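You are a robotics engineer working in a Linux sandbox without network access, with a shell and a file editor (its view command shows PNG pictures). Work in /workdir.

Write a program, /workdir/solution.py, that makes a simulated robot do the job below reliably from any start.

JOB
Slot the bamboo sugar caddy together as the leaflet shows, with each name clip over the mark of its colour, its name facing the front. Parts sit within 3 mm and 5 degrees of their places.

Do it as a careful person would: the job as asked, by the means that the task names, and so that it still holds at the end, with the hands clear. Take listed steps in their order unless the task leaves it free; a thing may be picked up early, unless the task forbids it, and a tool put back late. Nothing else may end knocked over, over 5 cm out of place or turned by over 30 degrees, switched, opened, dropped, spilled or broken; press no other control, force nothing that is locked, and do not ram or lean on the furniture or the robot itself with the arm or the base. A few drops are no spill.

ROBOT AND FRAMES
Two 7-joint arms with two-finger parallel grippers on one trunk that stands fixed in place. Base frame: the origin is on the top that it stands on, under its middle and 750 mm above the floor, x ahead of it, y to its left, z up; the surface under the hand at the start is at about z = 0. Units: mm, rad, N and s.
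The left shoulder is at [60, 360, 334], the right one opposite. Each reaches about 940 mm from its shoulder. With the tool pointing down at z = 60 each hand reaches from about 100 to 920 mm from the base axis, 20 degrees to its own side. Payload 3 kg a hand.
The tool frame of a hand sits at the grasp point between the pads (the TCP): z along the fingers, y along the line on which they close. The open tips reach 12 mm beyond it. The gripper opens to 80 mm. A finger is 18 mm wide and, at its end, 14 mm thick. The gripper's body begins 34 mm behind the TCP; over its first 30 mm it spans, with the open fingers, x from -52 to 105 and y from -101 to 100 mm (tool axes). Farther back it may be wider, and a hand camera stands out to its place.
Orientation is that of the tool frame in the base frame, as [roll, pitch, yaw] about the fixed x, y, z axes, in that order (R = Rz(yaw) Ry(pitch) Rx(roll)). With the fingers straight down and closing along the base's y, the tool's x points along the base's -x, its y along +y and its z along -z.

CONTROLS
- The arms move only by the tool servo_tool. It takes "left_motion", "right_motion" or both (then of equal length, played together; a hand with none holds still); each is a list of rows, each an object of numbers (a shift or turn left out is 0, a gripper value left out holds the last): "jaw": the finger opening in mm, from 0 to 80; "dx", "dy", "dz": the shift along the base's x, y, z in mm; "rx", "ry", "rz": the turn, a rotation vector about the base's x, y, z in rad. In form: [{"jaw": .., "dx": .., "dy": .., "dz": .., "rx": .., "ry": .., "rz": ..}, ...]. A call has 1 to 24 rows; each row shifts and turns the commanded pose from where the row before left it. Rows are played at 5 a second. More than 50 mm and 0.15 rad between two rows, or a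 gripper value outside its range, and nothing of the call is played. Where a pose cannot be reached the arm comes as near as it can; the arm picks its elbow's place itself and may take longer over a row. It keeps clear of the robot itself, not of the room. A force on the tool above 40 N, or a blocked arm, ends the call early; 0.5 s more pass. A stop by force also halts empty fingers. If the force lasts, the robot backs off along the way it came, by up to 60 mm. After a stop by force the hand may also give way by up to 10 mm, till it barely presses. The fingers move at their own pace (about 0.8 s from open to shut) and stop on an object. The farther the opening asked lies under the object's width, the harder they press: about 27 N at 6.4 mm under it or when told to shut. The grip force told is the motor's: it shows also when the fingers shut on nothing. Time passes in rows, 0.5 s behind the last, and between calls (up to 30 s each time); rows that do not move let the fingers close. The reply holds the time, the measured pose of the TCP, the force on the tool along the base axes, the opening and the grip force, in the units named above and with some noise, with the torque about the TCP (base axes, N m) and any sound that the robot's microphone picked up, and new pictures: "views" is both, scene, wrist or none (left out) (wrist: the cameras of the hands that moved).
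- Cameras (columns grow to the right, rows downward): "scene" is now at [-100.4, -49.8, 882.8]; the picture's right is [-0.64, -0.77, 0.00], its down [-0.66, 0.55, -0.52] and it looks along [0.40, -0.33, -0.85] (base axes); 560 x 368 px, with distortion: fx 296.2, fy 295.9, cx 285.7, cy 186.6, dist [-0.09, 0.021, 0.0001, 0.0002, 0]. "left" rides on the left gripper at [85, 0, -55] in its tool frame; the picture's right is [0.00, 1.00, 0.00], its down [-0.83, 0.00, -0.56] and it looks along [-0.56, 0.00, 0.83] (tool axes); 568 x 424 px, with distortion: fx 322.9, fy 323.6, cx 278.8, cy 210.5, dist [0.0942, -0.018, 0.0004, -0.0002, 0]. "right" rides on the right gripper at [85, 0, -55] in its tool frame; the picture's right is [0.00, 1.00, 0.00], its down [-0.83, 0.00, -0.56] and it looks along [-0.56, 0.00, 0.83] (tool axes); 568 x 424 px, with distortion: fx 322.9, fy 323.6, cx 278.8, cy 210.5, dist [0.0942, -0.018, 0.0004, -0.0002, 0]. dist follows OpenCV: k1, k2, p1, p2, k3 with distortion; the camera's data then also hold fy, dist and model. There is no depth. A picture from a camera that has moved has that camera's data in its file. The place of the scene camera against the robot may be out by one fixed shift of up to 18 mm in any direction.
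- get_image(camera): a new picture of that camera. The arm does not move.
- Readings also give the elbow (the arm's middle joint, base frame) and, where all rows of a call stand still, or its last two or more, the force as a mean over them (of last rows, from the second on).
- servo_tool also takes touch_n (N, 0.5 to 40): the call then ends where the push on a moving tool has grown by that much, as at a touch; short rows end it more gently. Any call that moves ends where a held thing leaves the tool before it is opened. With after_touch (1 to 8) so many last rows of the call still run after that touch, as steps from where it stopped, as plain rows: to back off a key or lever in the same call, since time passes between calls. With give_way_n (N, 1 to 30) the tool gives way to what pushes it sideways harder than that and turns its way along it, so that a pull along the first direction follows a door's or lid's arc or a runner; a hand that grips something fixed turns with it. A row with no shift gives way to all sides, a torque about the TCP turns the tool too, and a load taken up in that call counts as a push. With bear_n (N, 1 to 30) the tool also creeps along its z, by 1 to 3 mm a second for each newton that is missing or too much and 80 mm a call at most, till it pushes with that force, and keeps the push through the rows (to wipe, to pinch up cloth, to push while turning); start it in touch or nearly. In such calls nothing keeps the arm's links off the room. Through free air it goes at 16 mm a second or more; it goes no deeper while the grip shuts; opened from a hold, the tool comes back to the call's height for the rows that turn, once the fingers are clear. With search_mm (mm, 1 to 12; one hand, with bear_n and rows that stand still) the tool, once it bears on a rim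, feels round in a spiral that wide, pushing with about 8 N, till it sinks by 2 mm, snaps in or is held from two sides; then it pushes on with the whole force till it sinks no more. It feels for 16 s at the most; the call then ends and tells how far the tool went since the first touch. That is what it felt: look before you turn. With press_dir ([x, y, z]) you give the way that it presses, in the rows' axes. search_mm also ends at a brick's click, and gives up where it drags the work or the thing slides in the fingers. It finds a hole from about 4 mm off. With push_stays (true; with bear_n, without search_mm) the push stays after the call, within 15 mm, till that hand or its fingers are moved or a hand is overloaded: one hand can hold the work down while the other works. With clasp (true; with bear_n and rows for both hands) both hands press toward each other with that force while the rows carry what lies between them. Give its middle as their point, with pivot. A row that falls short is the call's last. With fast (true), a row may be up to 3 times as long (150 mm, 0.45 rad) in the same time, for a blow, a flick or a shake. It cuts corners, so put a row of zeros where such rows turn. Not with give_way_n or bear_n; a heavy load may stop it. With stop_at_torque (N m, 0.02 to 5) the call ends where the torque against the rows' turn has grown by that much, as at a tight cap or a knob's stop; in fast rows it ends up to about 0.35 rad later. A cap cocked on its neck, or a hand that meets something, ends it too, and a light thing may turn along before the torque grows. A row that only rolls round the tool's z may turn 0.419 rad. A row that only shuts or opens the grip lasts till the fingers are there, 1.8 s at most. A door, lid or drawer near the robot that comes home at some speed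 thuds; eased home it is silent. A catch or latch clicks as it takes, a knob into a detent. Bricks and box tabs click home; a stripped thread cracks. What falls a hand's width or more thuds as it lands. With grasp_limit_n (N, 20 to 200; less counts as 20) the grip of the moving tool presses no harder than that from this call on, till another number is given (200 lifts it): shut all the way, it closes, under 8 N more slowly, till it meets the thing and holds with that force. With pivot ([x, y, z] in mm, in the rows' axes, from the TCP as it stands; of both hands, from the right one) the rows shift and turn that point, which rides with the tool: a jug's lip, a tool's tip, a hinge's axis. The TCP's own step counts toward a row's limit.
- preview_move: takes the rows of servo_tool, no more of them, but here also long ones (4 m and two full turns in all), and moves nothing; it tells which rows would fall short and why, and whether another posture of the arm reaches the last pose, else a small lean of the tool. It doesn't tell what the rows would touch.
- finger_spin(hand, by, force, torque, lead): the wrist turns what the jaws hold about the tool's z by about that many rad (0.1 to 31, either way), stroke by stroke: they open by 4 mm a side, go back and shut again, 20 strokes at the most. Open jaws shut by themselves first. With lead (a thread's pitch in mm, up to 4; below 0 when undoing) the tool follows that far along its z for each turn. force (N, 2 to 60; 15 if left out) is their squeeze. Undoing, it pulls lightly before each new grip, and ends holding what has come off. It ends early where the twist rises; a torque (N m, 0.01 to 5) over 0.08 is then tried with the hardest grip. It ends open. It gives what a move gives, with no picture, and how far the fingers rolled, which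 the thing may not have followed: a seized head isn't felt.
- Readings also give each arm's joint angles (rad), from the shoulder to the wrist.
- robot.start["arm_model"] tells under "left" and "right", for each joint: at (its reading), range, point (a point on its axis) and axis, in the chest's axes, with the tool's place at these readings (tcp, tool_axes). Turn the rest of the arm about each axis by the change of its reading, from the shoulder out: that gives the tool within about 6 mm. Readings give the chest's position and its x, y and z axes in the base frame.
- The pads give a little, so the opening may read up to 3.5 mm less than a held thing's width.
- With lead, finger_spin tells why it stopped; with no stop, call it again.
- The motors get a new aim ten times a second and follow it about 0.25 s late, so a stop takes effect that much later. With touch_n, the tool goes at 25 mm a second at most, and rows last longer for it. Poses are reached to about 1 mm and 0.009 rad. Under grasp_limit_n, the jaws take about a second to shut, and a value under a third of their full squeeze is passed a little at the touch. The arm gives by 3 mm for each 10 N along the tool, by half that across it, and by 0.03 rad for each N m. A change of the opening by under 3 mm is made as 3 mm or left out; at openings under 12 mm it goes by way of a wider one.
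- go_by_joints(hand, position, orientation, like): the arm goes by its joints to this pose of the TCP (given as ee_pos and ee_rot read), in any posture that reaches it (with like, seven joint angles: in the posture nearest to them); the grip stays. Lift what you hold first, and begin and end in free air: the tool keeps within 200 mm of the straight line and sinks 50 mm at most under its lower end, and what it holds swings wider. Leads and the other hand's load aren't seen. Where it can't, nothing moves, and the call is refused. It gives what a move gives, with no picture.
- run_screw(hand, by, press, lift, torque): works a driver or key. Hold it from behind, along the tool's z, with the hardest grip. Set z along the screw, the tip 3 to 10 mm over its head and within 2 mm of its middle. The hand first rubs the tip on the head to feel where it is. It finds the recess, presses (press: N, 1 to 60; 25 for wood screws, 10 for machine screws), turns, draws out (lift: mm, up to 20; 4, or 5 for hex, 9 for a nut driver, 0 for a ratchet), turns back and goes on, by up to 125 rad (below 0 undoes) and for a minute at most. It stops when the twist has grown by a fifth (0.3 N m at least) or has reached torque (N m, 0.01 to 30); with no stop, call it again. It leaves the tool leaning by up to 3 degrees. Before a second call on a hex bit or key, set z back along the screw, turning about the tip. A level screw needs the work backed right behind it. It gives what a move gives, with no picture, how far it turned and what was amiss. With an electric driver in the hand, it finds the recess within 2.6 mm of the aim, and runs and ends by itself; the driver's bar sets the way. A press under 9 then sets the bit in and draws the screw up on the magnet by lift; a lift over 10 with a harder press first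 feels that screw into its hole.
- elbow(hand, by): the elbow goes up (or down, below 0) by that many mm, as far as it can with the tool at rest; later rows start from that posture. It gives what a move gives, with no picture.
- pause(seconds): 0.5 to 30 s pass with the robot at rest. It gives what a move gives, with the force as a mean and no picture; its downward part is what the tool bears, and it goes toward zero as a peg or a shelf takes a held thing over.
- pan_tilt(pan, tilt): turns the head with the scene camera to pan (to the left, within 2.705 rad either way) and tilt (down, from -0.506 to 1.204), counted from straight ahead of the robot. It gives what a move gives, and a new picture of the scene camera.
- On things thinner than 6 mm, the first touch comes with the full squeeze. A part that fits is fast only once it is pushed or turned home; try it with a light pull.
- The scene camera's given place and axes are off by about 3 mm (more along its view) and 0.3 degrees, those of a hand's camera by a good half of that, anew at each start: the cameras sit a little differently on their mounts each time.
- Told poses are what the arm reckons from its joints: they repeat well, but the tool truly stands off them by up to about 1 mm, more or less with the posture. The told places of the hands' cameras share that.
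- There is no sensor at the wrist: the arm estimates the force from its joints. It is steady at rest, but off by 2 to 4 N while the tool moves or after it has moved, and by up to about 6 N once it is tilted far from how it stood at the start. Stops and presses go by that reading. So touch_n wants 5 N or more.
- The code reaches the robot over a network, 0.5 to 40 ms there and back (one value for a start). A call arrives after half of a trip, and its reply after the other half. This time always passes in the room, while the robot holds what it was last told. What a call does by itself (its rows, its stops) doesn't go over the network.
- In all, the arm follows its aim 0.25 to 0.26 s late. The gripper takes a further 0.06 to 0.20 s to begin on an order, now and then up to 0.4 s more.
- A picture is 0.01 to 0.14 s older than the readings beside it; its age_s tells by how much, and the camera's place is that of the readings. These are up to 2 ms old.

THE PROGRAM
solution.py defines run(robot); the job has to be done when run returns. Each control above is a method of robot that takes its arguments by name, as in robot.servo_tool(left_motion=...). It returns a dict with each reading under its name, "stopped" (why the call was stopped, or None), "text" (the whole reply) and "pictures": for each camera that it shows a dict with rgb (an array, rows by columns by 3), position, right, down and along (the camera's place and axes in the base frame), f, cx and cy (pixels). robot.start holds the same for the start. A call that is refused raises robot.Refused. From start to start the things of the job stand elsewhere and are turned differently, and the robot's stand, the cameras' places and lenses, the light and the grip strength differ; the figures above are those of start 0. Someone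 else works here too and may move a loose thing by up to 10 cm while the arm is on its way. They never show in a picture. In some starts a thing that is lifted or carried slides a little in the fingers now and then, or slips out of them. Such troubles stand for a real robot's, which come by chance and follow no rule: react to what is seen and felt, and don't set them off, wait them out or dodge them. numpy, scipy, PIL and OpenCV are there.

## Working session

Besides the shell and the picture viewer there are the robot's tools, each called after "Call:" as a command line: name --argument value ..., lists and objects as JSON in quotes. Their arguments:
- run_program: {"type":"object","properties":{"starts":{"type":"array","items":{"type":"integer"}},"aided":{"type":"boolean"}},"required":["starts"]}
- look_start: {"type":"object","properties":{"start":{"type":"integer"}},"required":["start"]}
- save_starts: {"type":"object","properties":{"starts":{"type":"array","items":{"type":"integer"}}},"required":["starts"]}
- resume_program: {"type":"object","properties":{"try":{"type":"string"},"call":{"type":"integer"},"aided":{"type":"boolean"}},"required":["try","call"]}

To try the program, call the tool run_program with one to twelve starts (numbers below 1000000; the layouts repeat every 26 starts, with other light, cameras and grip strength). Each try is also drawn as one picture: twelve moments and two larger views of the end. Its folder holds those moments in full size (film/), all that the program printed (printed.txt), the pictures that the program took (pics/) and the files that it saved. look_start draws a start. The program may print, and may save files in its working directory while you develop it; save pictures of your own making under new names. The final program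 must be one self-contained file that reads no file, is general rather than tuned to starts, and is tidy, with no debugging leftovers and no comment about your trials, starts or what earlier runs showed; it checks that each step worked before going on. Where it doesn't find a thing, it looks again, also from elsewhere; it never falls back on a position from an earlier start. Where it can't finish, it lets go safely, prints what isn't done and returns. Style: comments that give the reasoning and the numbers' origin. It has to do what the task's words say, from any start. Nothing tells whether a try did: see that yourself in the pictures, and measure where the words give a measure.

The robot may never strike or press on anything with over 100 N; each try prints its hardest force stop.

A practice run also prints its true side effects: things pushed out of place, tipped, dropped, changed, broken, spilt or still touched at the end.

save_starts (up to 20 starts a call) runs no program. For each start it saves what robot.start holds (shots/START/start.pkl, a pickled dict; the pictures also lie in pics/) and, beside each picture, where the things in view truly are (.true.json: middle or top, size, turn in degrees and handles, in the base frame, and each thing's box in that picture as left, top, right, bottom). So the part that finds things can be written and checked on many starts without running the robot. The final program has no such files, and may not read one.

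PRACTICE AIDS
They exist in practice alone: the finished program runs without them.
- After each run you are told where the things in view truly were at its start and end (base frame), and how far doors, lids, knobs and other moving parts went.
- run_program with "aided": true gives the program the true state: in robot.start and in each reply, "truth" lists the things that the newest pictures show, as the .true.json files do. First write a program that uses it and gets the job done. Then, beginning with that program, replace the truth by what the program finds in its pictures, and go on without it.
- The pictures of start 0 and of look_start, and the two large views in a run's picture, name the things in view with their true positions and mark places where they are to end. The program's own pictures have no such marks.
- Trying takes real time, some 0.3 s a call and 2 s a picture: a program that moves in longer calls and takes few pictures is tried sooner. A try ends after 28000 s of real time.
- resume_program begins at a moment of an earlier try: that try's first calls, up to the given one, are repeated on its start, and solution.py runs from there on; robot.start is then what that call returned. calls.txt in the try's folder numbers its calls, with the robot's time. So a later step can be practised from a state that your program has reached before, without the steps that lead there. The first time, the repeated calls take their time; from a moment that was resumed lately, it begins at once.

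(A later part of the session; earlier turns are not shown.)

```bash
cd /workdir && cat src/p4*.py src/p5*.py
```

```text
# ---------------------------------------------------------------- the kit
# The sizes were measured with the hand camera. A part's x runs along it, y through it and
# z up. The caddy's x points to its front, and its origin lies under its middle.

PLATE = 5.0                  # thickness of fins, walls and sign
FLOOR = 16.0                 # height of the caddy's floor
BOARD = 8.0                  # height of the grey board that everything stands on
FIN_PLACES = (0, -58, 58)    # y of the floor slots
BAYS = (-87, -29, 29, 87)    # y of the four compartments and of their colour marks
FRONT = 97.0                 # x of the face that bears the marks


def block(length, width, height, holes=()):
    lying = pose((0, 0, height / 2), rot(0, -math.pi / 2))
    return Slab(box(-length / 2, length / 2, -width / 2, width / 2), height, lying, holes)


def base_shape():
    holes = [box(x - 15.75, x + 15.75, y - 3.1, y + 3.1) for x in (-42, 42) for y in FIN_PLACES]
    side = [(-97, FLOOR), (97, FLOOR), (97, 66), (69, 66), (-55.5, 116), (-67, 151),
            *slot(-82, 151, 129), (-97, 151)]
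    return Shape(block(194, 242, FLOOR, holes), *[Slab(side, PLATE, flat(0, y)) for y in (-118.5, 118.5)])


def fin_shape():
    tab = [(-15, 0), (-15, -9), (-13, -11), (13, -11), (15, -9), (15, 0)]
    return Shape(Slab([(-95, 0), *[(x + u, z) for x in (-42, 42) for u, z in tab], (95, 0), (95, 50),
                       *slot(82, 50, 25), (68.5, 50), (14, 75), *slot(0, 75, 37.5), (-14, 75),
                       (-69, 100), *slot(-82, 100, 50), (-95, 100)], PLATE))


def wall_shape(height):
    slots = [p for x in sorted(FIN_PLACES) for p in slot(x, 0, height / 2)]
    return Shape(Slab([(-112, 0), *slots, (112, 0), (115, 3), (115, height), (-115, height), (-115, 3)], PLATE))


def sign_shape():
    return Shape(Slab([(-131, 0), *slot(-118.5, 0, 12), *slot(118.5, 0, 12), (131, 0), (131, 46),
                       (123, 54), (-123, 54), (-131, 46)], PLATE))


def clip_shape():
    """A U that rests on an edge at z = 0. The long leg, at -y, bears the name."""
    profile = [(-5.75, -15), (-2.8, -13), (-2.8, 0), (2.8, 0), (2.8, -22), (5.75, -24), (5.75, 5), (-5.75, 5)]
    return Shape(Slab(profile, 40, flat(0, 0, 0, -90)), step=2.5)


class Thing:
    """A body at the pose `at` on another one, or in the robot's base frame."""

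    def __init__(self, name, shape=None, on=None, at=np.eye(4)):
        self.name, self.shape, self.on, self.at = name, shape, on, at

    @property
    def T(self):
        return self.at if self.on is None else self.on.T @ self.at

    def rides_on(self, other):
        return self is other or (self.on is not None and self.on.rides_on(other))

    def hand_over(self, on):
        self.at, self.on = inv(on.T) @ self.T, on


# ---------------------------------------------------------------- finding things
# How far a fit may move a thing (one sigma; mm along and rad about the thing's own axes).

ANYWHERE = (30, 30, 1.5, 1e-4, 1e-4, 0.3)      # it stands upright on the board
ON_BOARD = (30, 30, 0.1, 1e-4, 1e-4, 0.3)      # the same, with the board's height taken as known
MOUNT = (1.5, 1.5, 3, 0.004, 0.004, 0.004)     # a hand camera's told place is off by about this


class Scene:
    """The things whose places are known, and how to match them with pictures."""

    def __init__(self):
        self.things = []

    def bodies(self):
        return [(t.shape, t.T) for t in self.things]

    def riders(self, *carriers):
        return [t for t in self.things if any(t.rides_on(c) for c in carriers)]

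    def sightings(self, views, things):
        """For each view that shows any of the things: it, their visible edges and whose these are."""
        edges = np.concatenate([placed(t.shape.edges, t.T) for t in things])
        owner = np.repeat(np.arange(len(things)), [len(t.shape.edges) for t in things])
        for view in views:
            seen = view.visible(edges, self.bodies())
            if seen.any():
                yield view, edges[seen], owner[seen]

    def snap(self, views, thing, span, turn):
        """Tries all shifts up to `span` (x, y) mm and turns up to `turn` degrees, and takes the best.

        A plate's two edges look alike, so a fit that starts a few pixels off may settle on the wrong one.
        """
        steps = [np.arange(-n, n + 1) for n in (*span, int(turn / 0.4))]
        grid = np.array(list(itertools.product(*steps)), np.float32) * np.float32([1, 1, math.radians(0.4)])
        score = -0.01 * norm(grid[:, :2], axis=1)
        for view, edges, _ in self.sightings(views, self.riders(thing)):
            sway = view.sway(edges, thing.T)[:, (0, 1, 5)].astype(np.float32)
            scale = np.median(norm(sway[:, :2], axis=1))
            reach = min(int(scale * (max(span) + 2 * turn)) + 2, 80)
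            weight, _ = view.crossings(edges, reach)
            # Each edge is widened to about a millimetre either way, the grid's own step.
            wide = 2 * max(1, round(scale)) + 1
            weight = cv2.blur(cv2.dilate(weight, np.ones((1, wide), np.uint8)), (wide, 1))
            cells = np.clip(2 * (sway @ grid.T + reach) + 0.5, 0, 4 * reach).astype(np.int16)
            score += np.take_along_axis(weight, cells, 1).sum(0)
        x, y, angle = grid[score.argmax()]
        thing.at = thing.at @ flat(x, y, 0, math.degrees(angle))

    def fit(self, views, free, reaches=(4, 3, 2, 2)):
        """Moves the free things ({thing: sigmas}) till their edges lie on those in the pictures."""
        things = self.things if any(v.mount in free for v in views) else self.riders(*free)
        before = [t.at for t in free]
        stiffness = np.concatenate(list(free.values())) ** -2.0
        for reach in reaches:
            rows = []
            for view, edges, owner in self.sightings(views, things):
                sways = [-view.sway(edges, view.cam) if t is view.mount else
                         view.sway(edges, t.T) * np.array([o.rides_on(t) for o in things])[owner, None]
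                         for t in free]
                rows.append((np.hstack(sways), *view.misses(edges, reach)))
            if not rows:
                return
            J, miss, weight = map(np.concatenate, zip(*rows))
            drift = np.concatenate([apart(at, t.at) for at, t in zip(before, free)])
            step = np.zeros(len(drift))
            for _ in range(5):
                # Neighbouring points share their errors, so each counts for a half at most.
                w = 0.5 * weight / (1 + (3 * (miss - J @ step) / reach) ** 2)
                step = np.linalg.solve(J.T @ (J * w[:, None]) + np.diag(stiffness),
                                       J.T @ (w * miss) - stiffness * drift)
            for t, v in zip(free, step.reshape(-1, 6)):
                t.at = t.at @ nudge(v)

    def support(self, views, things):
        """How many of the things' visible edge points lie on an edge, and how many there are."""
        hits = count = 0
        for view, edges, _ in self.sightings(views, things):
            miss, weight = view.misses(edges, 3)
            hits += weight @ np.exp(-0.5 * miss ** 2)
            count += len(miss)
        return hits, count

    def agreement(self, views, thing):
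        """The share of edge points that lie on an edge, of those that fix x or those that fix y.

        The worse of the two counts: a plate that has slid along itself still matches in most of its length.
        """
        hits, count = np.full(2, 4.0), np.full(2, 8.0)
        for view, edges, _ in self.sightings(views, self.riders(thing)):
            miss, weight = view.misses(edges, 3)
            share = view.sway(edges, thing.T)[:, :2] ** 2
            share /= share.sum(1, keepdims=True) + 1e-9
            hits += weight * np.exp(-0.5 * miss ** 2) @ share
            count += share.sum(0)
        return (hits / count).min() if count.sum() > 60 else 0.0

    def guesses(self, views, thing, middle, spread, number=10):
        """Upright poses, within `spread` (x, y) of `middle`, where the thing's top edges find echoes."""
        edges = np.concatenate([placed(t.shape.edges, inv(thing.T) @ t.T) for t in self.riders(thing)])
        edges = edges[(edges[:, 2:, 2].max(1) > 0.99)][::4]
        levels, level_of = np.unique(np.round(edges[:, 0, 2]), return_inverse=True)
        rim = int(norm(edges[:, 0, :2], axis=1).max() / CELL) + 1
        nx, ny = (2 * np.array(spread) / CELL).astype(int)
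        xs, ys = (m - s + CELL * np.arange(-rim, n + rim) for m, s, n in zip(middle, spread, (nx, ny)))
        echoes = [np.max([v.echoes(xs, ys, BOARD + z) for v in views], 0) for z in levels]
        found = []
        # Turned by half a step of 3 degrees, a point 130 mm out is still within its cell's blur.
        for deg in range(-180, 180, 3):
            turned = placed(edges, flat(0, 0, 0, deg))
            cells = np.round(turned[:, 0, :2] / CELL).astype(int) + rim
            ways = np.round(np.arctan2(turned[:, 1, 1], turned[:, 1, 0]) / math.pi * WAYS).astype(int) % WAYS
            score = np.zeros((nx, ny), np.uint16)
            for (i, j), way, level in zip(cells, ways, level_of):
                score += echoes[level][way, i:i + nx, j:j + ny]
            for _ in range(3):
                i, j = np.unravel_index(score.argmax(), score.shape)
                found.append((int(score[i, j]), flat(xs[i + rim], ys[j + rim], BOARD, deg)))
                score[max(i - 4, 0):i + 5, max(j - 4, 0):j + 5] = 0
        best = []
        for _, T in sorted(found, key=lambda f: -f[0]):
            if len(best) < number and all(norm(apart(T, B) / (12, 12, 1, 1, 1, 0.2)) > 1 for B in best):
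                best.append(T)
        return best

    def search(self, views, thing, middle, spread):
        """Puts the thing, with all that rides on it, where it explains the pictures best."""
        results = []
        for T in self.guesses(views, thing, middle, spread):
            thing.at = T
            self.snap(views, thing, (12, 12), 2)
            self.fit(views, {thing: ANYWHERE})
            hits, count = self.support(views, self.riders(thing))
            # A fifth of the points find some edge by chance; only hits beyond that count.
            results.append((hits - 0.2 * count, thing.at))
        thing.at = max(results, key=lambda r: r[0])[1]
        return results
```

```bash
cd /workdir && cat src/p6*.py src/p7*.py
```

```text
# ---------------------------------------------------------------- the right arm's reach
# Links and ranges are those of robot.start["arm_model"], with every joint turned back to zero.

SHOULDER = np.array([60.0, -360, 334])
UPPER, FORE, PALM = np.array([[82.5, 0, 316], [-82.5, 0, 384], [-88, 0, 207]])
RANGES = np.array([(-2.862, 2.862), (-1.728, 1.728), (-2.862, 2.862), (0.105, 3.037),
                   (-2.862, 2.862), (-0.576, 3.124), (-3.648, 2.077)])
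DOWN = np.diag([-1.0, 1, -1])       # fingers down, the camera on the side of -x


def chain(q):
    """For postures q: the tool's poses, and a point on and the direction of each joint's axis."""
    shape = q.shape[:-1]
    R, at = np.broadcast_to(np.eye(3), shape + (3, 3)), np.broadcast_to(SHOULDER, shape + (3,))
    points, axes = [], []
    for i, link in enumerate((None, None, UPPER, FORE, None, PALM, None)):
        axis = 1 if i % 2 else 2
        points.append(at)
        axes.append(R[..., axis])
        R = R @ rot(axis, q[..., i])
        at = at if link is None else at + R @ link
    T = np.zeros(shape + (4, 4))
    T[..., :3, :3], T[..., :3, 3], T[..., 3, 3] = R, at, 1
    return T, np.stack(points, -2), np.stack(axes, -2)


def postures(T):
    """The postures that reach the pose T. With the last joint given, the others follow in closed form."""
    q7 = np.linspace(*RANGES[6], 191)
    R6 = T[:3, :3] @ rot(2, -q7)
    wrist = T[:3, 3] - R6 @ PALM - SHOULDER
    a, b = norm(UPPER), norm(FORE)
    with np.errstate(invalid="ignore"):
        q4 = np.arccos(((wrist ** 2).sum(1) - a * a - b * b) / (2 * a * b))
        q4 += math.atan2(UPPER[0], UPPER[2]) - math.atan2(FORE[0], FORE[2])
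        in4, in6 = rot(1, -q4) @ UPPER + FORE, np.einsum("nji,nj->ni", R6, wrist)
        roll = np.arcsin(-in6[:, 1] / in4[:, 0])
    found = []
    for q5 in (roll, np.sign(roll) * math.pi - roll):
        q6 = np.arctan2(in4[:, 0] * np.cos(q5), in4[:, 2]) - np.arctan2(in6[:, 0], in6[:, 2])
        q6 = (q6 + 2) % math.tau - 2
        R3 = R6 @ rot(1, -q6) @ rot(2, -q5) @ rot(1, -q4)
        for s in (1, -1):
            q1, q3 = np.arctan2(s * R3[:, 1, 2], s * R3[:, 0, 2]), np.arctan2(s * R3[:, 2, 1], -s * R3[:, 2, 0])
            found.append(np.stack([q1, s * np.arccos(np.clip(R3[:, 2, 2], -1, 1)), q3, q4, q5, q6, q7], 1))
    Q = np.concatenate(found)
    return Q[np.all((Q > RANGES[:, 0]) & (Q < RANGES[:, 1]), 1)]


def rear_room(Q, rear):
    """How far the elbow's housing, a drum 220 long and 140 across, keeps ahead of x = rear."""
    _, points, axes = chain(Q)
    along = np.abs(axes[..., 3, 0])
    return points[..., 3, 0] - 110 * along - 70 * np.sqrt(np.maximum(1 - along ** 2, 0)) - rear


def strain(Q, rear):
    """Under 1 for an easy posture, about 10 for one past bearing.

    Easy: no joint near its end, the elbow up, ahead of `rear` and off the neck, the arm hardly twisted.
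    """
    spare = np.minimum(Q - RANGES[:, 0], RANGES[:, 1] - Q)
    elbow = chain(Q)[1][..., 3, :]
    lacks = [*np.moveaxis((0.2 - spare) / 0.055, -1, 0), (15 - rear_room(Q, rear)) / 8,
             (540 - elbow[..., 2]) / 60, (230 - norm(elbow[..., :2], axis=-1)) / 30]
    return (np.maximum(lacks, 0) ** 2).sum(0) + 0.6 * (Q[..., 2] ** 2 + Q[..., 4] ** 2)


def column(T, rise, rear):
    """The easiest way to move straight between T and `rise` above it: its strain and top posture.

    The servo spreads a move over the joints with the least turning, so that is what is followed here.
    """
    Q = postures(T)
    if not len(Q):
        return math.inf, None
    Q = Q[np.argsort(strain(Q, rear))[:24]]
    worst, steps = strain(Q, rear), int(rise / 20) + 1
    for _ in range(steps):
        tool, points, axes = chain(Q)
        J = np.concatenate([np.cross(axes, tool[:, None, :3, 3] - points), axes], 2).swapaxes(1, 2)
        Q = Q + np.linalg.pinv(J)[..., 2] * rise / steps
        worst = np.maximum(worst, strain(Q, rear))
    best = worst.argmin()
    above = postures(raised(T, rise))
    if not len(above):
        return math.inf, None
    return worst[best], above[norm(above - Q[best], axis=1).argmin()]


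# ---------------------------------------------------------------- room for the hand
# Boxes round the hand, in the tool's axes, as the other hand's camera shows it: low and high corner.

TIP = 12.0   # the fingertips reach this far beyond the TCP
HOUSING = np.array([[(-20, -102, -44), (20, 102, -34)], [(-32, -104, -105), (32, 104, -44)],   # body
                    [(-52, -18, -85), (-28, 18, -45)],                                         # connector
                    [(75, -14, -82), (110, 14, -48)], [(20, -8, -95), (80, 8, -58)],           # camera, strut
                    [(-55, -55, -270), (55, 55, -105)]], float)                                # wrist
FINGER = Shape(Slab([(5, -7), (10, -22), (10, -36), (28, -36), (28, -24), (16, -5), (16, 13.5), (0, 13.5), (0, -7)],
                    23, flat(0, 0, 0, 90)))


def finger_boxes(opening):
    y = opening / 2
    right = np.array([[(-9.5, y, -6), (9.5, y + 14, TIP)], [(-11, y, -34), (11, y + 26, -6)]])
    return np.concatenate([right, right * (1, -1, 1)])


def gap(T, boxes, points):
    """The least distance between the points and the boxes of a body at T."""
    local = apply(inv(T), points)[:, None]
    lo, hi = boxes.min(1), boxes.max(1)
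    return math.sqrt((np.maximum(np.maximum(lo - local, local - hi), 0) ** 2).sum(2).min())


def corners(boxes):
    return np.array([c for b in boxes for c in itertools.product(*b.T)])


def route(start, end, boxes, points, rear):
    """Postures by which the hand (with its load: `boxes`) gets from one posture to another."""
    rim = corners(boxes)

    def room(q):
        tool = chain(q)[0]
        low = apply(tool, rim)
        # The arm's own foot stands under the shoulder, and the leaflet in line with it.
        return (gap(tool, boxes, points) - 20, rear_room(q, rear), low[:, 0].min() - 150,
                norm(low[:, :2] - SHOULDER[:2], axis=1).min() - 170)

    allowed = np.minimum(np.minimum(room(start), room(end)), 0) - 8
    out = np.array([0, 0.3, 0, -0.45, 0, 0.15, 0])   # stretches the arm out, and up a little, at the same tilt
    ways = [[]]
    for k in (1, 2):
        ways += [[(start + end) / 2 + k * out], [start + k * out, end + k * out]]
    lacks = []
    for way in ways:
        stops = np.array([start, *way, end])
        path = np.concatenate([np.linspace(a, b, 16) for a, b in zip(stops, stops[1:])])
        lacks.append(np.maximum(allowed - np.min([room(q) for q in path], 0), 0).sum())
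        if lacks[-1] == 0:
            break
    return [*ways[np.argmin(lacks)], end]


# ---------------------------------------------------------------- driving the arm

class Trouble(Exception):
    """A step did not work out."""


class Arm:
    """The right arm. Rows shift the commanded pose, so that (`aim`) is kept beside the measured one."""

    def __init__(self, robot):
        self.robot = robot
        self.hand = Thing("hand")
        self.camera = Thing("camera")
        self.read(robot.start)
        self.aim = self.hand.at

    def read(self, reply):
        self.hand.at = pose(reply["right_ee_pos"], Rotation.from_euler("xyz", reply["right_ee_rot"]).as_matrix())
        self.q = np.array(reply["right_joint angles"], float)
        self.width = reply["right_gripper_width"]
        self.force = np.array(reply["right_contact_force"], float)
        self.stopped = reply.get("stopped")
        if self.stopped:
            self.aim = self.hand.at

    def play(self, rows, **options):
        self.read(self.robot.servo_tool(right_motion=rows, **options))

    def move(self, T, step=40.0, jaw=None, touch=None):
        """Goes straight to T, `step` mm a row. False if something stopped it on the way."""
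        shift = T[:3, 3] - self.aim[:3, 3]
        turn = Rotation.from_matrix(T[:3, :3] @ self.aim[:3, :3].T).as_rotvec()
        count = int(max(norm(shift) / step, norm(turn) / 0.12)) + 1
        row = dict(zip(("dx", "dy", "dz", "rx", "ry", "rz"), (np.r_[shift, turn] / count).tolist()))
        if jaw is not None:
            row["jaw"] = float(jaw)
        # Two still rows let the arm catch up with its aim, so the readings suit a picture.
        rows = [row] * count + [{}] * 2
        self.aim = T
        for i in range(0, len(rows), 24):
            self.play(rows[i:i + 24], **({"touch_n": touch} if touch else {}))
            if self.stopped:
                return False
        return True

    def swing(self, q):
        """Goes by the joints to the posture q."""
        T = chain(q)[0]
        try:
            reply = self.robot.go_by_joints(
                hand="right", position=T[:3, 3].tolist(), like=q.tolist(),
                orientation=Rotation.from_matrix(T[:3, :3]).as_euler("xyz").tolist())
        except self.robot.Refused as refusal:
            raise Trouble(f"the arm finds no way: {refusal}") from None
        self.aim = T
        self.read(reply)
        if self.stopped:
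            raise Trouble(f"the arm was stopped on its way: {self.stopped}")

    def grip(self, opening):
        self.play([{"jaw": float(opening)}, {}, {}])

    def rest(self):
        self.read(self.robot.pause(seconds=0.5))

    def view(self):
        fingers = [(FINGER, self.hand.T @ flat(0, 0, 0, deg) @ flat(0, self.width / 2 - 0.7)) for deg in (0, 180)]
        return View(self.robot.get_image(camera="right")["pictures"]["right"], self.camera, fingers)


def park_left(robot):
    """Moves the left hand up and over to its own side, out of the right arm's way."""
    x, y, z = robot.start["left_ee_pos"]
    rows = [{"dz": max(370 - z, 0) / 3}] * 3 + [{"dx": (540 - x) / 12, "dy": (260 - y) / 12}] * 12
    reply = robot.servo_tool(left_motion=rows)
    if reply["left_ee_pos"][1] < 150:
        raise Trouble("the left hand cannot make way")
```

```bash
cd /workdir && cat src/p8*.py
```

```text
# ---------------------------------------------------------------- the job

Grip = collections.namedtuple("Grip", "fuss at width")   # `at`: the TCP in the part's frame
Plan = collections.namedtuple("Plan", "cost grip seat short pick place")

EYE = np.array([85.0, 0, -55])    # the hand camera in the tool's axes; it looks 55.7 degrees down
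EYE_DIP = 55.7
IN_SLOT = (2, 0.7, 1, 0.01, 0.005, 0.005)      # the play of a part in its holder
IN_JAWS = (0.01, 1.5, 0.01, 1e-4, 1e-4, 0.015)
IN_HAND = (3, 1.5, 3, 0.005, 0.04, 0.015)      # how a part may have slid between the pads


def tool_pose(x, z, turn, lean):
    return flat(x, 0, z, turn) @ pose(R=rot(1, math.radians(lean)) @ DOWN)


def face_grips(spots, width):
    """Grips by the two faces at the spots (x, z). A lean about the closing line costs nothing in hold."""
    return [Grip((lean / 20) ** 2, tool_pose(x, z, turn, lean), width)
            for lean in (0, 8, -8, 16, -16, 24, -24, 32, -32) for x, z in spots for turn in (0, 180)]


def end_grips():
    """Grips of a clip by its ends, for where the hand has no room crosswise; the tips just clear the rail."""
    return [Grip(8 + (lean / 20) ** 2, tool_pose(0, 0.7 + 2.5 * math.tan(math.radians(abs(lean))), turn, lean)
                 @ flat(0, 0, -TIP), 40.0) for lean in (0, 10, -10, 18, -18, 25, -25) for turn in (90, -90)]


class Part(Thing):
    """`entry`: how far above its seat the part first meets the caddy."""

    def __init__(self, name, shape, on, at, grips, entry, seats=()):
        super().__init__(name, shape, on, at)
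        self.grips, self.entry, self.seats = grips, entry, seats
        self.bounds = np.array([shape.points.min(0), shape.points.max(0)])


class Moved(Trouble):
    pass


class Job:
    def __init__(self, robot):
        self.robot, self.arm, self.scene = robot, Arm(robot), Scene()
        self.base = Thing("caddy base", base_shape())
        self.fin_holder = Thing("fin holder", Shape(block(150, 190, 18)))
        self.wall_holder = Thing("wall holder", Shape(block(270, 274, 18)))
        self.rail = Thing("clip rail", Shape(block(270, 40, 7), Slab(box(-135, 135, 7, 40), PLATE)))
        self.fins = [Part(f"fin {i + 1}", fin_shape(), self.fin_holder, flat(0, y, 18),
                          face_grips([(0, 67)], PLATE), 11, [flat(0, place, FLOOR)])
                     for i, (y, place) in enumerate(zip((65, 0, -65), (58, 0, -58)))]
        # A seated wall is flush with the fins, so it is gripped between two of them. The hand's body,
        # 34 mm above the TCP, has to stay over the next wall, which is 25 mm higher.
        self.walls = [Part(f"{name} cross wall", wall_shape(height), self.wall_holder, flat(x, 0, 5, 90),
                           face_grips([(29, height - deep), (-29, height - deep)], PLATE), entry,
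                           [flat(place, 0, FLOOR, deg) for deg in (90, -90)])
                      for name, height, deep, entry, x, place in (("high", 100, 9, 135, -115, -82),
                                                                  ("middle", 75, 4, 80, -35, 0),
                                                                  ("low", 50, 4, 50, 115, 82))]
        self.sign = Part("header sign", sign_shape(), self.wall_holder, flat(45, 0, 5, 90),
                         face_grips([(0, 44)], PLATE), 34, [flat(-82, 0, 117, deg) for deg in (90, -90)])
        self.clips = [Part("name clip", clip_shape(), self.rail, flat(x, 0, 40),
                           face_grips([(0, 1)], 11.5) + end_grips(), 24) for x in (-105, -35, 35, 105)]
        self.parts = [*self.fins, *self.walls, self.sign, *self.clips]
        self.done = []
        self.rear = -140.0   # the elbow keeps ahead of this x: behind the robot are a wall and a window

    # ------------------------------------------------------------ getting about

    def obstacles(self, but=None):
        """Points on all that stands on the board: the upper edges, and a curtain down from them."""
        tops = [apply(t.T, t.shape.points[t.shape.edges[:, 2:, 2].max(1) > 0.3])
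                for t in self.scene.things if t is not but and t.on is not self.arm.hand]
        if not tops:
            return np.array([[0.0, 0, 0]])
        points = np.concatenate([np.concatenate(tops) - (0, 0, down) for down in range(0, 180, 8)])
        return points[points[:, 2] > 0]

    def load(self):
        return next((p for p in self.parts if p.on is self.arm.hand), None)

    def travel(self, q):
        boxes = [HOUSING, finger_boxes(self.arm.width)]
        if self.load():
            held = apply(self.load().at, corners([self.load().bounds]))
            boxes.append([(held.min(0), held.max(0))])
        for stop in route(self.arm.q, q, np.concatenate(boxes), self.obstacles()[::3], self.rear):
            self.arm.swing(stop)
        self.arm.rest()

    def look(self, target, distance, dips, bearings):
        """A picture of the target from the easiest of the given directions (degrees), earlier ones preferred."""
        points, options = self.obstacles()[::3], []
        for (i, dip), (j, bearing) in itertools.product(enumerate(dips), enumerate(bearings)):
            T = tool_pose(0, 0, bearing, dip - EYE_DIP)
            way = rot(2, math.radians(bearing)) @ rot(1, math.radians(dip))[:, 0]
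            T[:3, 3] = target - distance * way - T[:3, :3] @ EYE
            Q = postures(T)
            if len(Q) and gap(T, np.concatenate([HOUSING, finger_boxes(80)]), points) > 35:
                cost = strain(Q, self.rear) + 0.2 * norm(Q - self.arm.q, axis=1)
                options.append((cost.min() + i + 0.3 * j, Q[cost.argmin()]))
        if not options:
            raise Trouble("there is no place to look from")
        self.travel(min(options, key=lambda o: o[0])[1])
        return self.arm.view()

    def look_down(self, x, y, height=430):
        return self.look((x, y, 0), height, (88, 78, 68), (0, 90, -90, 45, -45, 135, -135))

    # ------------------------------------------------------------ finding

    def survey(self):
        """Finds base, holders and rail in the right arm's work area, and trues the camera on them."""
        views = [self.look_down(360, y) for y in (-190, -460, -730)]
        stands = (self.base, self.wall_holder, self.fin_holder, self.rail)
        for stand in stands:
            self.scene.things += [stand] + [p for p in self.parts if p.on is stand]
            self.scene.search(views, stand, (380, -460), (250, 500))
        # The holders stand on a board at the counter's front edge, 580 mm from its back.
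        self.rear = (self.fin_holder.T[0, 3] + self.wall_holder.T[0, 3]) / 2 - 555
        views += [self.read_names(), self.read_marks()]
        for stand in stands:
            stand.at = raised(stand.at, BOARD - stand.at[2, 3])
        self.scene.fit(views, {**{s: ON_BOARD for s in stands}, self.arm.camera: MOUNT}, (6, 4, 3, 2, 2))
        return views

    def patch(self, view, T, xs, ys, zs):
        """The colours of a grid of points on a body at T, or None unless they are all in sight."""
        points = apply(T, np.array(list(itertools.product(xs, ys, zs)), float))
        if view.open_to(points, self.scene.bodies()).mean() < 0.9:
            return None
        return view.sample(view.rgb, view.project(points)[None])[0] + 1

    def read_names(self):
        """Reads each clip's colour, and turns its frame so that the lettered face is at -y."""
        side = -1 if apply(inv(self.rail.T), self.base.T[:3, 3])[1] > 0 else 1
        bearing = heading(self.rail.T) - 90 * side
        view = self.look(apply(self.rail.T, np.array([0, 0, 35])), 270, (50, 58), bearing + np.array([0, 20, -20]))
        self.follow(self.rail, view)
        for clip in self.clips:
            face = self.patch(view, self.rail.T @ flat(clip.at[0, 3], 0, 40), range(-16, 17), [6 * side], range(-13, 1))
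            top = self.patch(view, clip.T, range(-14, 15, 2), (-2, 0, 2), [5.2])
            if face is None or top is None:
                raise Trouble("a clip is out of sight")
            pale = face.min(1) / face.max(1)
            clip.lettering = np.percentile(pale, 92) - np.percentile(pale, 25)
            clip.colour = np.median(top, 0)
            clip.at = flat(clip.at[0, 3], 0, 40, 0 if (clip.lettering > 0.1) == (side < 0) else 180)
        return view

    def read_marks(self):
        """Gives each clip its seat: over the mark whose colour is most like its own."""
        bearing = heading(self.base.T) + 180
        view = self.look(apply(self.base.T, np.array([FRONT, 0, 8])), 280, (56, 62), bearing + np.array([0, 15, -15, 30, -30]))
        self.follow(self.base, view)
        marks = [self.patch(view, self.base.T, [FRONT + 0.5], range(y - 9, y + 10, 2), (6.5, 8, 9.5)) for y in BAYS]
        if any(m is None for m in marks):
            raise Trouble("a mark is out of sight")
        self.marks = [np.median(m, 0) for m in marks]
        unlike = np.array([[norm(tint(c.colour) - tint(m)) for m in self.marks] for c in self.clips])
        order = min(itertools.permutations(range(4)), key=lambda o: unlike[range(4), o].sum())
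        for clip, i in zip(self.clips, order):
            clip.seats = [flat(82, BAYS[i], FLOOR + 50, 90)]
        return view

    def follow(self, stand, view):
        """Brings the place of a base, holder or rail up to date."""
        before = stand.at
        self.scene.snap([view], stand, (5, 5), 0.8)
        self.scene.fit([view], {stand: ANYWHERE})
        if self.scene.agreement([view], stand) < 0.33:
            view = self.look_down(*before[:2, 3])
            self.scene.search([view], stand, before[:2, 3], (150, 150))
            raise Moved()

    # ------------------------------------------------------------ planning a part's way

    def landing(self, part, T, grip, points, shorts=(0,)):
        """Cost, top posture and least release height for the hand that holds the part at T."""
        best = (math.inf, 0)
        for short in shorts:
            tool = raised(T, short) @ grip.at
            room = min(gap(tool, HOUSING, points), gap(tool, finger_boxes(grip.width + 16), points) + 5)
            if room > 2 and gap(tool, finger_boxes(grip.width + 1), points) > 0.2:
                best = min(best, ((max(7 - room, 0) / 2) ** 2 + short, short))
        if best[0] == math.inf:
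            return math.inf, None, 0
        # The part travels 25 mm above the highest thing on the board.
        cost, q = column(T @ grip.at, points[:, 2].max() + 25 - T[2, 3] - part.bounds[0, 2], self.rear)
        return cost + best[0], q, best[1]

    def plan(self, part):
        points = self.obstacles(but=part)
        best = Plan(math.inf, *[None] * 5)
        for grip in sorted(part.grips, key=lambda g: g.fuss):
            if grip.fuss >= best.cost or gap(grip.at, HOUSING, part.shape.points) < 8:
                continue
            cost, pick, _ = self.landing(part, part.T, grip, points)
            for seat in part.seats:
                if grip.fuss + cost < best.cost:
                    more, place, short = self.landing(part, self.base.T @ seat, grip, points, (0, 3, 6, 10))
                    if place is not None:
                        total = grip.fuss + cost + more + 0.1 * norm(place - pick)
                        best = min(best, Plan(total, grip, seat, short, pick, place), key=lambda p: p.cost)
        if best.cost > 40:
            raise Trouble("the arm cannot reach it")
        return best

    # ------------------------------------------------------------ handling a part

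    def pick(self, part, plan):
        arm, holder, grip = self.arm, part.on, plan.grip
        self.travel(plan.pick)
        top = arm.hand.T[2, 3]
        self.follow(holder, arm.view())
        if not arm.move(raised(part.T @ grip.at, 45), jaw=grip.width + 16):
            raise Trouble("the hand was stopped above it")
        view = arm.view()
        self.scene.fit([view], {holder: ANYWHERE, part: IN_SLOT}, (6, 4, 3, 2))
        if not arm.move(part.T @ grip.at, step=5, touch=7):
            raise Trouble("the fingers met something")
        arm.grip(0)
        if abs(arm.width - grip.width) > 2.5:
            raise Trouble("the jaws did not close on it")
        part.hand_over(arm.hand)
        self.feel(part, arm.view())
        arm.move(raised(arm.aim, 28), step=7)
        arm.move(raised(arm.aim, top - arm.aim[2, 3]), step=30)

    def feel(self, part, view):
        self.scene.fit([view], {part: IN_JAWS}, (14, 9, 6, 4, 3))

    def insert(self, part, plan):
        arm = self.arm
        self.travel(plan.place)

        def tool(height):
            return raised(self.base.T @ plan.seat @ inv(part.at), height)

        for height in (part.entry + 12, part.entry + 4):
            view = arm.view()
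            self.follow(self.base, view)
            self.feel(part, view)
            if not arm.move(tool(height), step=25):
                raise Trouble("it met something above its place")
        arm.move(tool(plan.short or -3), step=4, touch=10)
        arm.grip(plan.grip.width + 12)
        part.on, part.at = self.base, plan.seat
        arm.move(raised(arm.aim, 45), step=15)
        view = arm.view()
        self.scene.fit([view], {self.base: ANYWHERE, part: IN_SLOT}, (6, 4, 3, 2))
        part.at = plan.seat
        arm.move(raised(arm.aim, chain(plan.place)[0][2, 3] - arm.aim[2, 3]))

    def work(self):
        park_left(self.robot)
        self.survey()
        for part in self.parts:
            for _ in range(3):
                try:
                    if part.on is not self.arm.hand:
                        plan = self.plan(part)
                        self.pick(part, plan)
                    else:
                        plan = plan._replace(place=self.landing(part, self.base.T @ plan.seat, plan.grip, self.obstacles())[1])
                    self.insert(part, plan)
                    break
                except Moved:
                    pass
            self.done.append(part)


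def tint(rgb):
    """A colour's direction away from grey: the same in light and in shade."""
    c = np.log(rgb) - np.log(rgb).mean()
    return c / (norm(c) + 0.1)


def run(robot):
    job = Job(robot)
    try:
        job.work()
    except Trouble as trouble:
        print("Not done:", trouble)
```

```bash
cd /workdir && cat devhook.py build.py lg.sh replay.py t_plan.py
```

```text
# ---- development logging
import time, pickle, functools
np.set_printoptions(precision=1, suppress=True, linewidth=200)
_J = [None]; _N = [0]; _TR = {}; _LOG = open('log.txt', 'w')
def L(*a):
    print(*a, file=_LOG); _LOG.flush()
def d6(A, B):
    v = apart(A, B); return np.r_[v[:3], np.degrees(v[3:])]
def _wrap(cls, name, after, before=None):
    f = getattr(cls, name)
    @functools.wraps(f)
    def g(self, *a, **k):
        t0 = time.process_time(); b = before(self, *a, **k) if before else None
        r = f(self, *a, **k); after(self, r, b, time.process_time() - t0, *a, **k); return r
    setattr(cls, name, g)
class _R:
    def __init__(s, r): s._r = r; s.n = 0; s.t = 0; s.truth = []
    def __getattr__(s, n):
        f = getattr(s._r, n)
        if n in ('start', 'Refused'): return f
        def g(**k):
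            s.n += 1; r = f(**k); s.t = r.get('t', s.t)
            if r.get('truth'): s.truth = r['truth']
            snd = [l for l in r.get('text', '').split('\n') if 'sound' in l.lower() or 'heard' in l.lower()]
            if snd: L('   SOUND', snd)
            if r.get('stopped'): L('   STOP', r['stopped'][:150])
            return r
        return g
def _overlay(v, name):
    sc = _J[0].scene; s = 1.5
    im = cv2.resize(np.clip(v.rgb * 220 / np.percentile(v.rgb, 98), 0, 255).astype(np.uint8), None, fx=s, fy=s, interpolation=cv2.INTER_CUBIC)
    if sc.things:
        for _, E, o in sc.sightings([v], sc.things):
            miss, w = v.misses(E, 3)
            for u, m, ww in zip(v.project(E[:, 0]), miss, w):
                cv2.circle(im, tuple(np.round(((u + .5) * s - .5) * 8).astype(int)), 6, (0, 255, 0) if ww * np.exp(-.5 * m ** 2) > .4 else (255, 0, 0), -1, cv2.LINE_AA, 3)
    cv2.imwrite(f'{name}.jpg', im[..., ::-1])
def _truth(t):
    c = apply(t.T, (t.shape.points.min(0) + t.shape.points.max(0)) / 2)
    m = [x for x in _J[0].robot.truth if x['name'].split()[-1] in t.name.split() and (t.name.split()[-1] not in ('wall', 'holder') or x['name'] == t.name)]
    if not m: return ''
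    x = min(m, key=lambda x: norm(x['centre'] - c))
    return f"T {(x['centre'] - c) @ t.T[:3, :3]} yaw {x['yaw']} tilt {x['tilt']}"
def _view(self, v, b, dt):
    _N[0] += 1; v.n = _N[0]; j = _J[0]
    v.state = dict(rgb=v.rgb.astype(np.uint8), told=v.told, f=v.f, centre=v.centre, dist=v.dist, hand=self.hand.T, width=self.width, mount=v.mount.at,
                   things=[(t.name, t.on.name if t.on else None, t.at) for t in j.scene.things], truth=j.robot.truth)
    pickle.dump(v.state, open(f'v{v.n:03d}.pkl', 'wb'))
    L(f' view {v.n} call {j.robot.n} t {j.robot.t}')
_wrap(Arm, 'view', _view)
_wrap(Arm, 'move', lambda s, r, b, dt, T, **k: L('  move', T[:3, 3], k, 'err', s.hand.T[:3, 3] - T[:3, 3], np.degrees(apart(T, s.hand.T)[3:]), 'F', s.force, 'w', s.width))
_wrap(Arm, 'swing', lambda s, r, b, dt, q: L('  swing', chain(q)[0][:3, 3], np.round(q, 2).tolist(), 'dq', round(np.abs(q - s.q).max(), 2), 'rear', round(float(rear_room(s.q, _J[0].rear)))))
_wrap(Arm, 'grip', lambda s, r, b, dt, w: L('  grip', w, s.width, 'F', s.force))
def _fit(s, r, b, dt, views, free, *a):
    import inspect
    if any(f.function == 'search' for f in inspect.stack(0)[:6]): return
    for t, at in zip(free, b):
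        if t.shape is None: L('   fit', t.name, apart(np.eye(4), t.at) * (1, 1, 1, 1e3, 1e3, 1e3)); continue
        h, c = s.support(views, s.riders(t))
        L('   fit', t.name, d6(at, t.at), f'{h / max(c, 1):.2f}/{s.agreement(views, t):.2f} of {c}', t.T[:3, 3], round(heading(t.T), 1), _truth(t))
    for v in views: _overlay(v, f'o{v.n:03d}')
_wrap(Scene, 'fit', _fit, lambda s, views, free, *a: [t.at for t in free])
def _snap(s, r, b, dt, views, t, *a):
    import inspect
    if not any(f.function == 'search' for f in inspect.stack(0)[:6]) and norm(d6(b, t.at)) > 1.5: L('   snap', t.name, d6(b, t.at))
_wrap(Scene, 'snap', _snap, lambda s, views, t, *a: t.at)
_wrap(Scene, 'search', lambda s, r, b, dt, views, t, *a: L('   search', t.name, t.T[:3, 3], round(heading(t.T), 1), sorted([round(x[0]) for x in r])[::-1][:5] if isinstance(r, list) else r, f'{dt:.1f}s'))
_wrap(Job, 'plan', lambda s, p, b, dt, part: L('== plan', part.name, f'cost {p.cost:.1f} fuss {p.grip.fuss:.1f} short {p.short}', p.grip.at[:3, 3], p.grip.at[:3, 2], p.grip.at[:3, 0], heading(p.seat), f'{dt:.1f}s'))
_wrap(Job, 'read_marks', lambda s, r, b, dt: L('   clips', [(round(float(c.lettering), 2), int(c.seats[0][1, 3])) for c in s.clips]))
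_wrap(Job, '__init__', lambda s, r, b, dt, robot: _J.__setitem__(0, s))
_run = run
def run(robot):
    _run(_R(robot))
    j = _J[0]
    for p in j.done: L('end', p.name, min((d6(s, p.at) for s in p.seats), key=norm))
    print('calls', j.robot.n, 't', j.robot.t, 'cpu', round(time.process_time()))
import glob,sys
src=''.join(open(f).read() for f in sorted(glob.glob('/workdir/src/p*.py')))
if len(sys.argv)>1 and sys.argv[1]=='dev': src+='\n\n'+open('/workdir/devhook.py').read()
open('/workdir/solution.py','w').write(src)
#!/bin/bash
# lg.sh run from to
sed -n "/$2/,/${3:-ZZZ}/p" runs/$1/log.txt | grep -v "step': 30\|step': 7\|step': 15\| {} " | cut -c1-${4:-150} | sed 's/  */ /g; s/\[ /[/g'
import sys,time,json,glob,pickle,os
exec(''.join(open(f).read() for f in sorted(glob.glob('/workdir/src/p*.py'))))
np.set_printoptions(precision=2,suppress=True,linewidth=170)
class R: start=pickle.load(open('/workdir/shots/0/start.pkl','rb'))
def newjob(): return Job(R())
def state(run,n): return pickle.load(open(glob.glob(f'/workdir/runs/{run}*')[0]+f'/v{n:03d}.pkl','rb'))
def getview(j,run,n):
    s=state(run,n); T=s['told']
    pic=dict(right=T[:3,0],down=T[:3,1],along=T[:3,2],position=T[:3,3],f=s['f'][0],fy=s['f'][1],cx=s['centre'][0],cy=s['centre'][1],dist=s['dist'],rgb=s['rgb'])
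    v=View(pic,j.arm.camera,[(FINGER,s['hand']@flat(0,0,0,d)@flat(0,s['width']/2-0.7)) for d in(0,180)]); v.n=n; v.state=s
    return v
def restore(j,run,n):
    s=state(run,n); al=[j.base,j.wall_holder,j.fin_holder,j.rail,j.arm.hand]; by={t.name:t for t in al}
    pool=al+j.parts; j.scene.things=[]
    for name,on,at in s['things']:
        t=next(t for t in pool if t.name==name and t not in j.scene.things); t.on=by.get(on); t.at=at; j.scene.things.append(t)
    j.arm.hand.at=s['hand']; j.arm.camera.at=s['mount']; j.arm.width=s['width']
    return getview(j,run,n)
def d6(A,B):
    v=apart(A,B); return np.r_[v[:3],np.degrees(v[3:])]
def draw(j,v,s=1.5):
    im=cv2.resize(np.clip(v.rgb*220/np.percentile(v.rgb,98),0,255).astype(np.uint8),None,fx=s,fy=s,interpolation=cv2.INTER_CUBIC)
    for _,E,o in j.scene.sightings([v],j.scene.things):
        miss,w=v.misses(E,3)
        for u,m,ww in zip(v.project(E[:,0]),miss,w): cv2.circle(im,tuple(np.round(((u+.5)*s-.5)*8).astype(int)),6,(0,255,0) if ww*np.exp(-.5*m**2)>.4 else (255,0,0),-1,cv2.LINE_AA,3)
    return im
def show(ims,cols=2):
    while len(ims)%cols: ims.append(ims[0]*0)
    cv2.imwrite('/workdir/pics/m.png',np.vstack([np.hstack(ims[i:i+cols]) for i in range(0,len(ims),cols)])[...,::-1])
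import sys,time,json,glob,pickle,os
os.chdir('/tmp')
exec(''.join(open(f).read() for f in sorted(glob.glob('/workdir/src/p*.py'))))
np.set_printoptions(precision=2,suppress=True,linewidth=160)
class R: pass
for s in map(int,sys.argv[1:]):
    th={}
    for f in glob.glob(f'/workdir/shots/{s}/pics/*.true.json'):
        for t in json.load(open(f))['things']: th[t['name']]=t
    r=R(); r.start=pickle.load(open(f'/workdir/shots/{s}/start.pkl','rb'))
    j=Job(r); b=th['long grey board']; K=flat(*b['centre'][:2],8,b['yaw']-90)@flat(-30,0); b=th['caddy base']
    j.base.at=flat(*b['centre'][:2],8,b['yaw']-90); j.fin_holder.at=K@flat(10,-270); j.wall_holder.at=K@flat(29,290); j.rail.at=K@flat(165,-20,0,90)
    j.scene.things=[j.base,j.fin_holder,j.wall_holder,j.rail]+j.parts
    for c,i in zip(j.clips,(1,3,0,2)): c.seats=[flat(82,BAYS[i],66,90)]
    j.rear=(j.fin_holder.T[0,3]+j.wall_holder.T[0,3])/2-555
    print('== start',s); q=j.arm.q
    for p in j.parts:
        t0=time.time()
        try: pl=j.plan(p)
        except Trouble as e: print(p.name,e); p.on,p.at=j.base,p.seats[0]; continue
        bx=np.concatenate([HOUSING,finger_boxes(20)]); r1=route(q,pl.pick,bx,j.obstacles()[::3],j.rear)
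        held=apply(inv(pl.grip.at),corners([p.bounds])); r2=route(pl.pick,pl.place,np.concatenate([bx,[(held.min(0),held.max(0))]]),j.obstacles(p)[::3],j.rear); q=pl.place
        print(f'{p.name:18s} cost {pl.cost:.1f} fuss {pl.grip.fuss:.1f} short {pl.short} x {pl.grip.at[0,3]:.0f} seat {heading(pl.seat):.0f}',pl.pick,pl.place,len(r1),len(r2),f'{time.time()-t0:.1f}s')
        p.on,p.at=j.base,pl.seat
```

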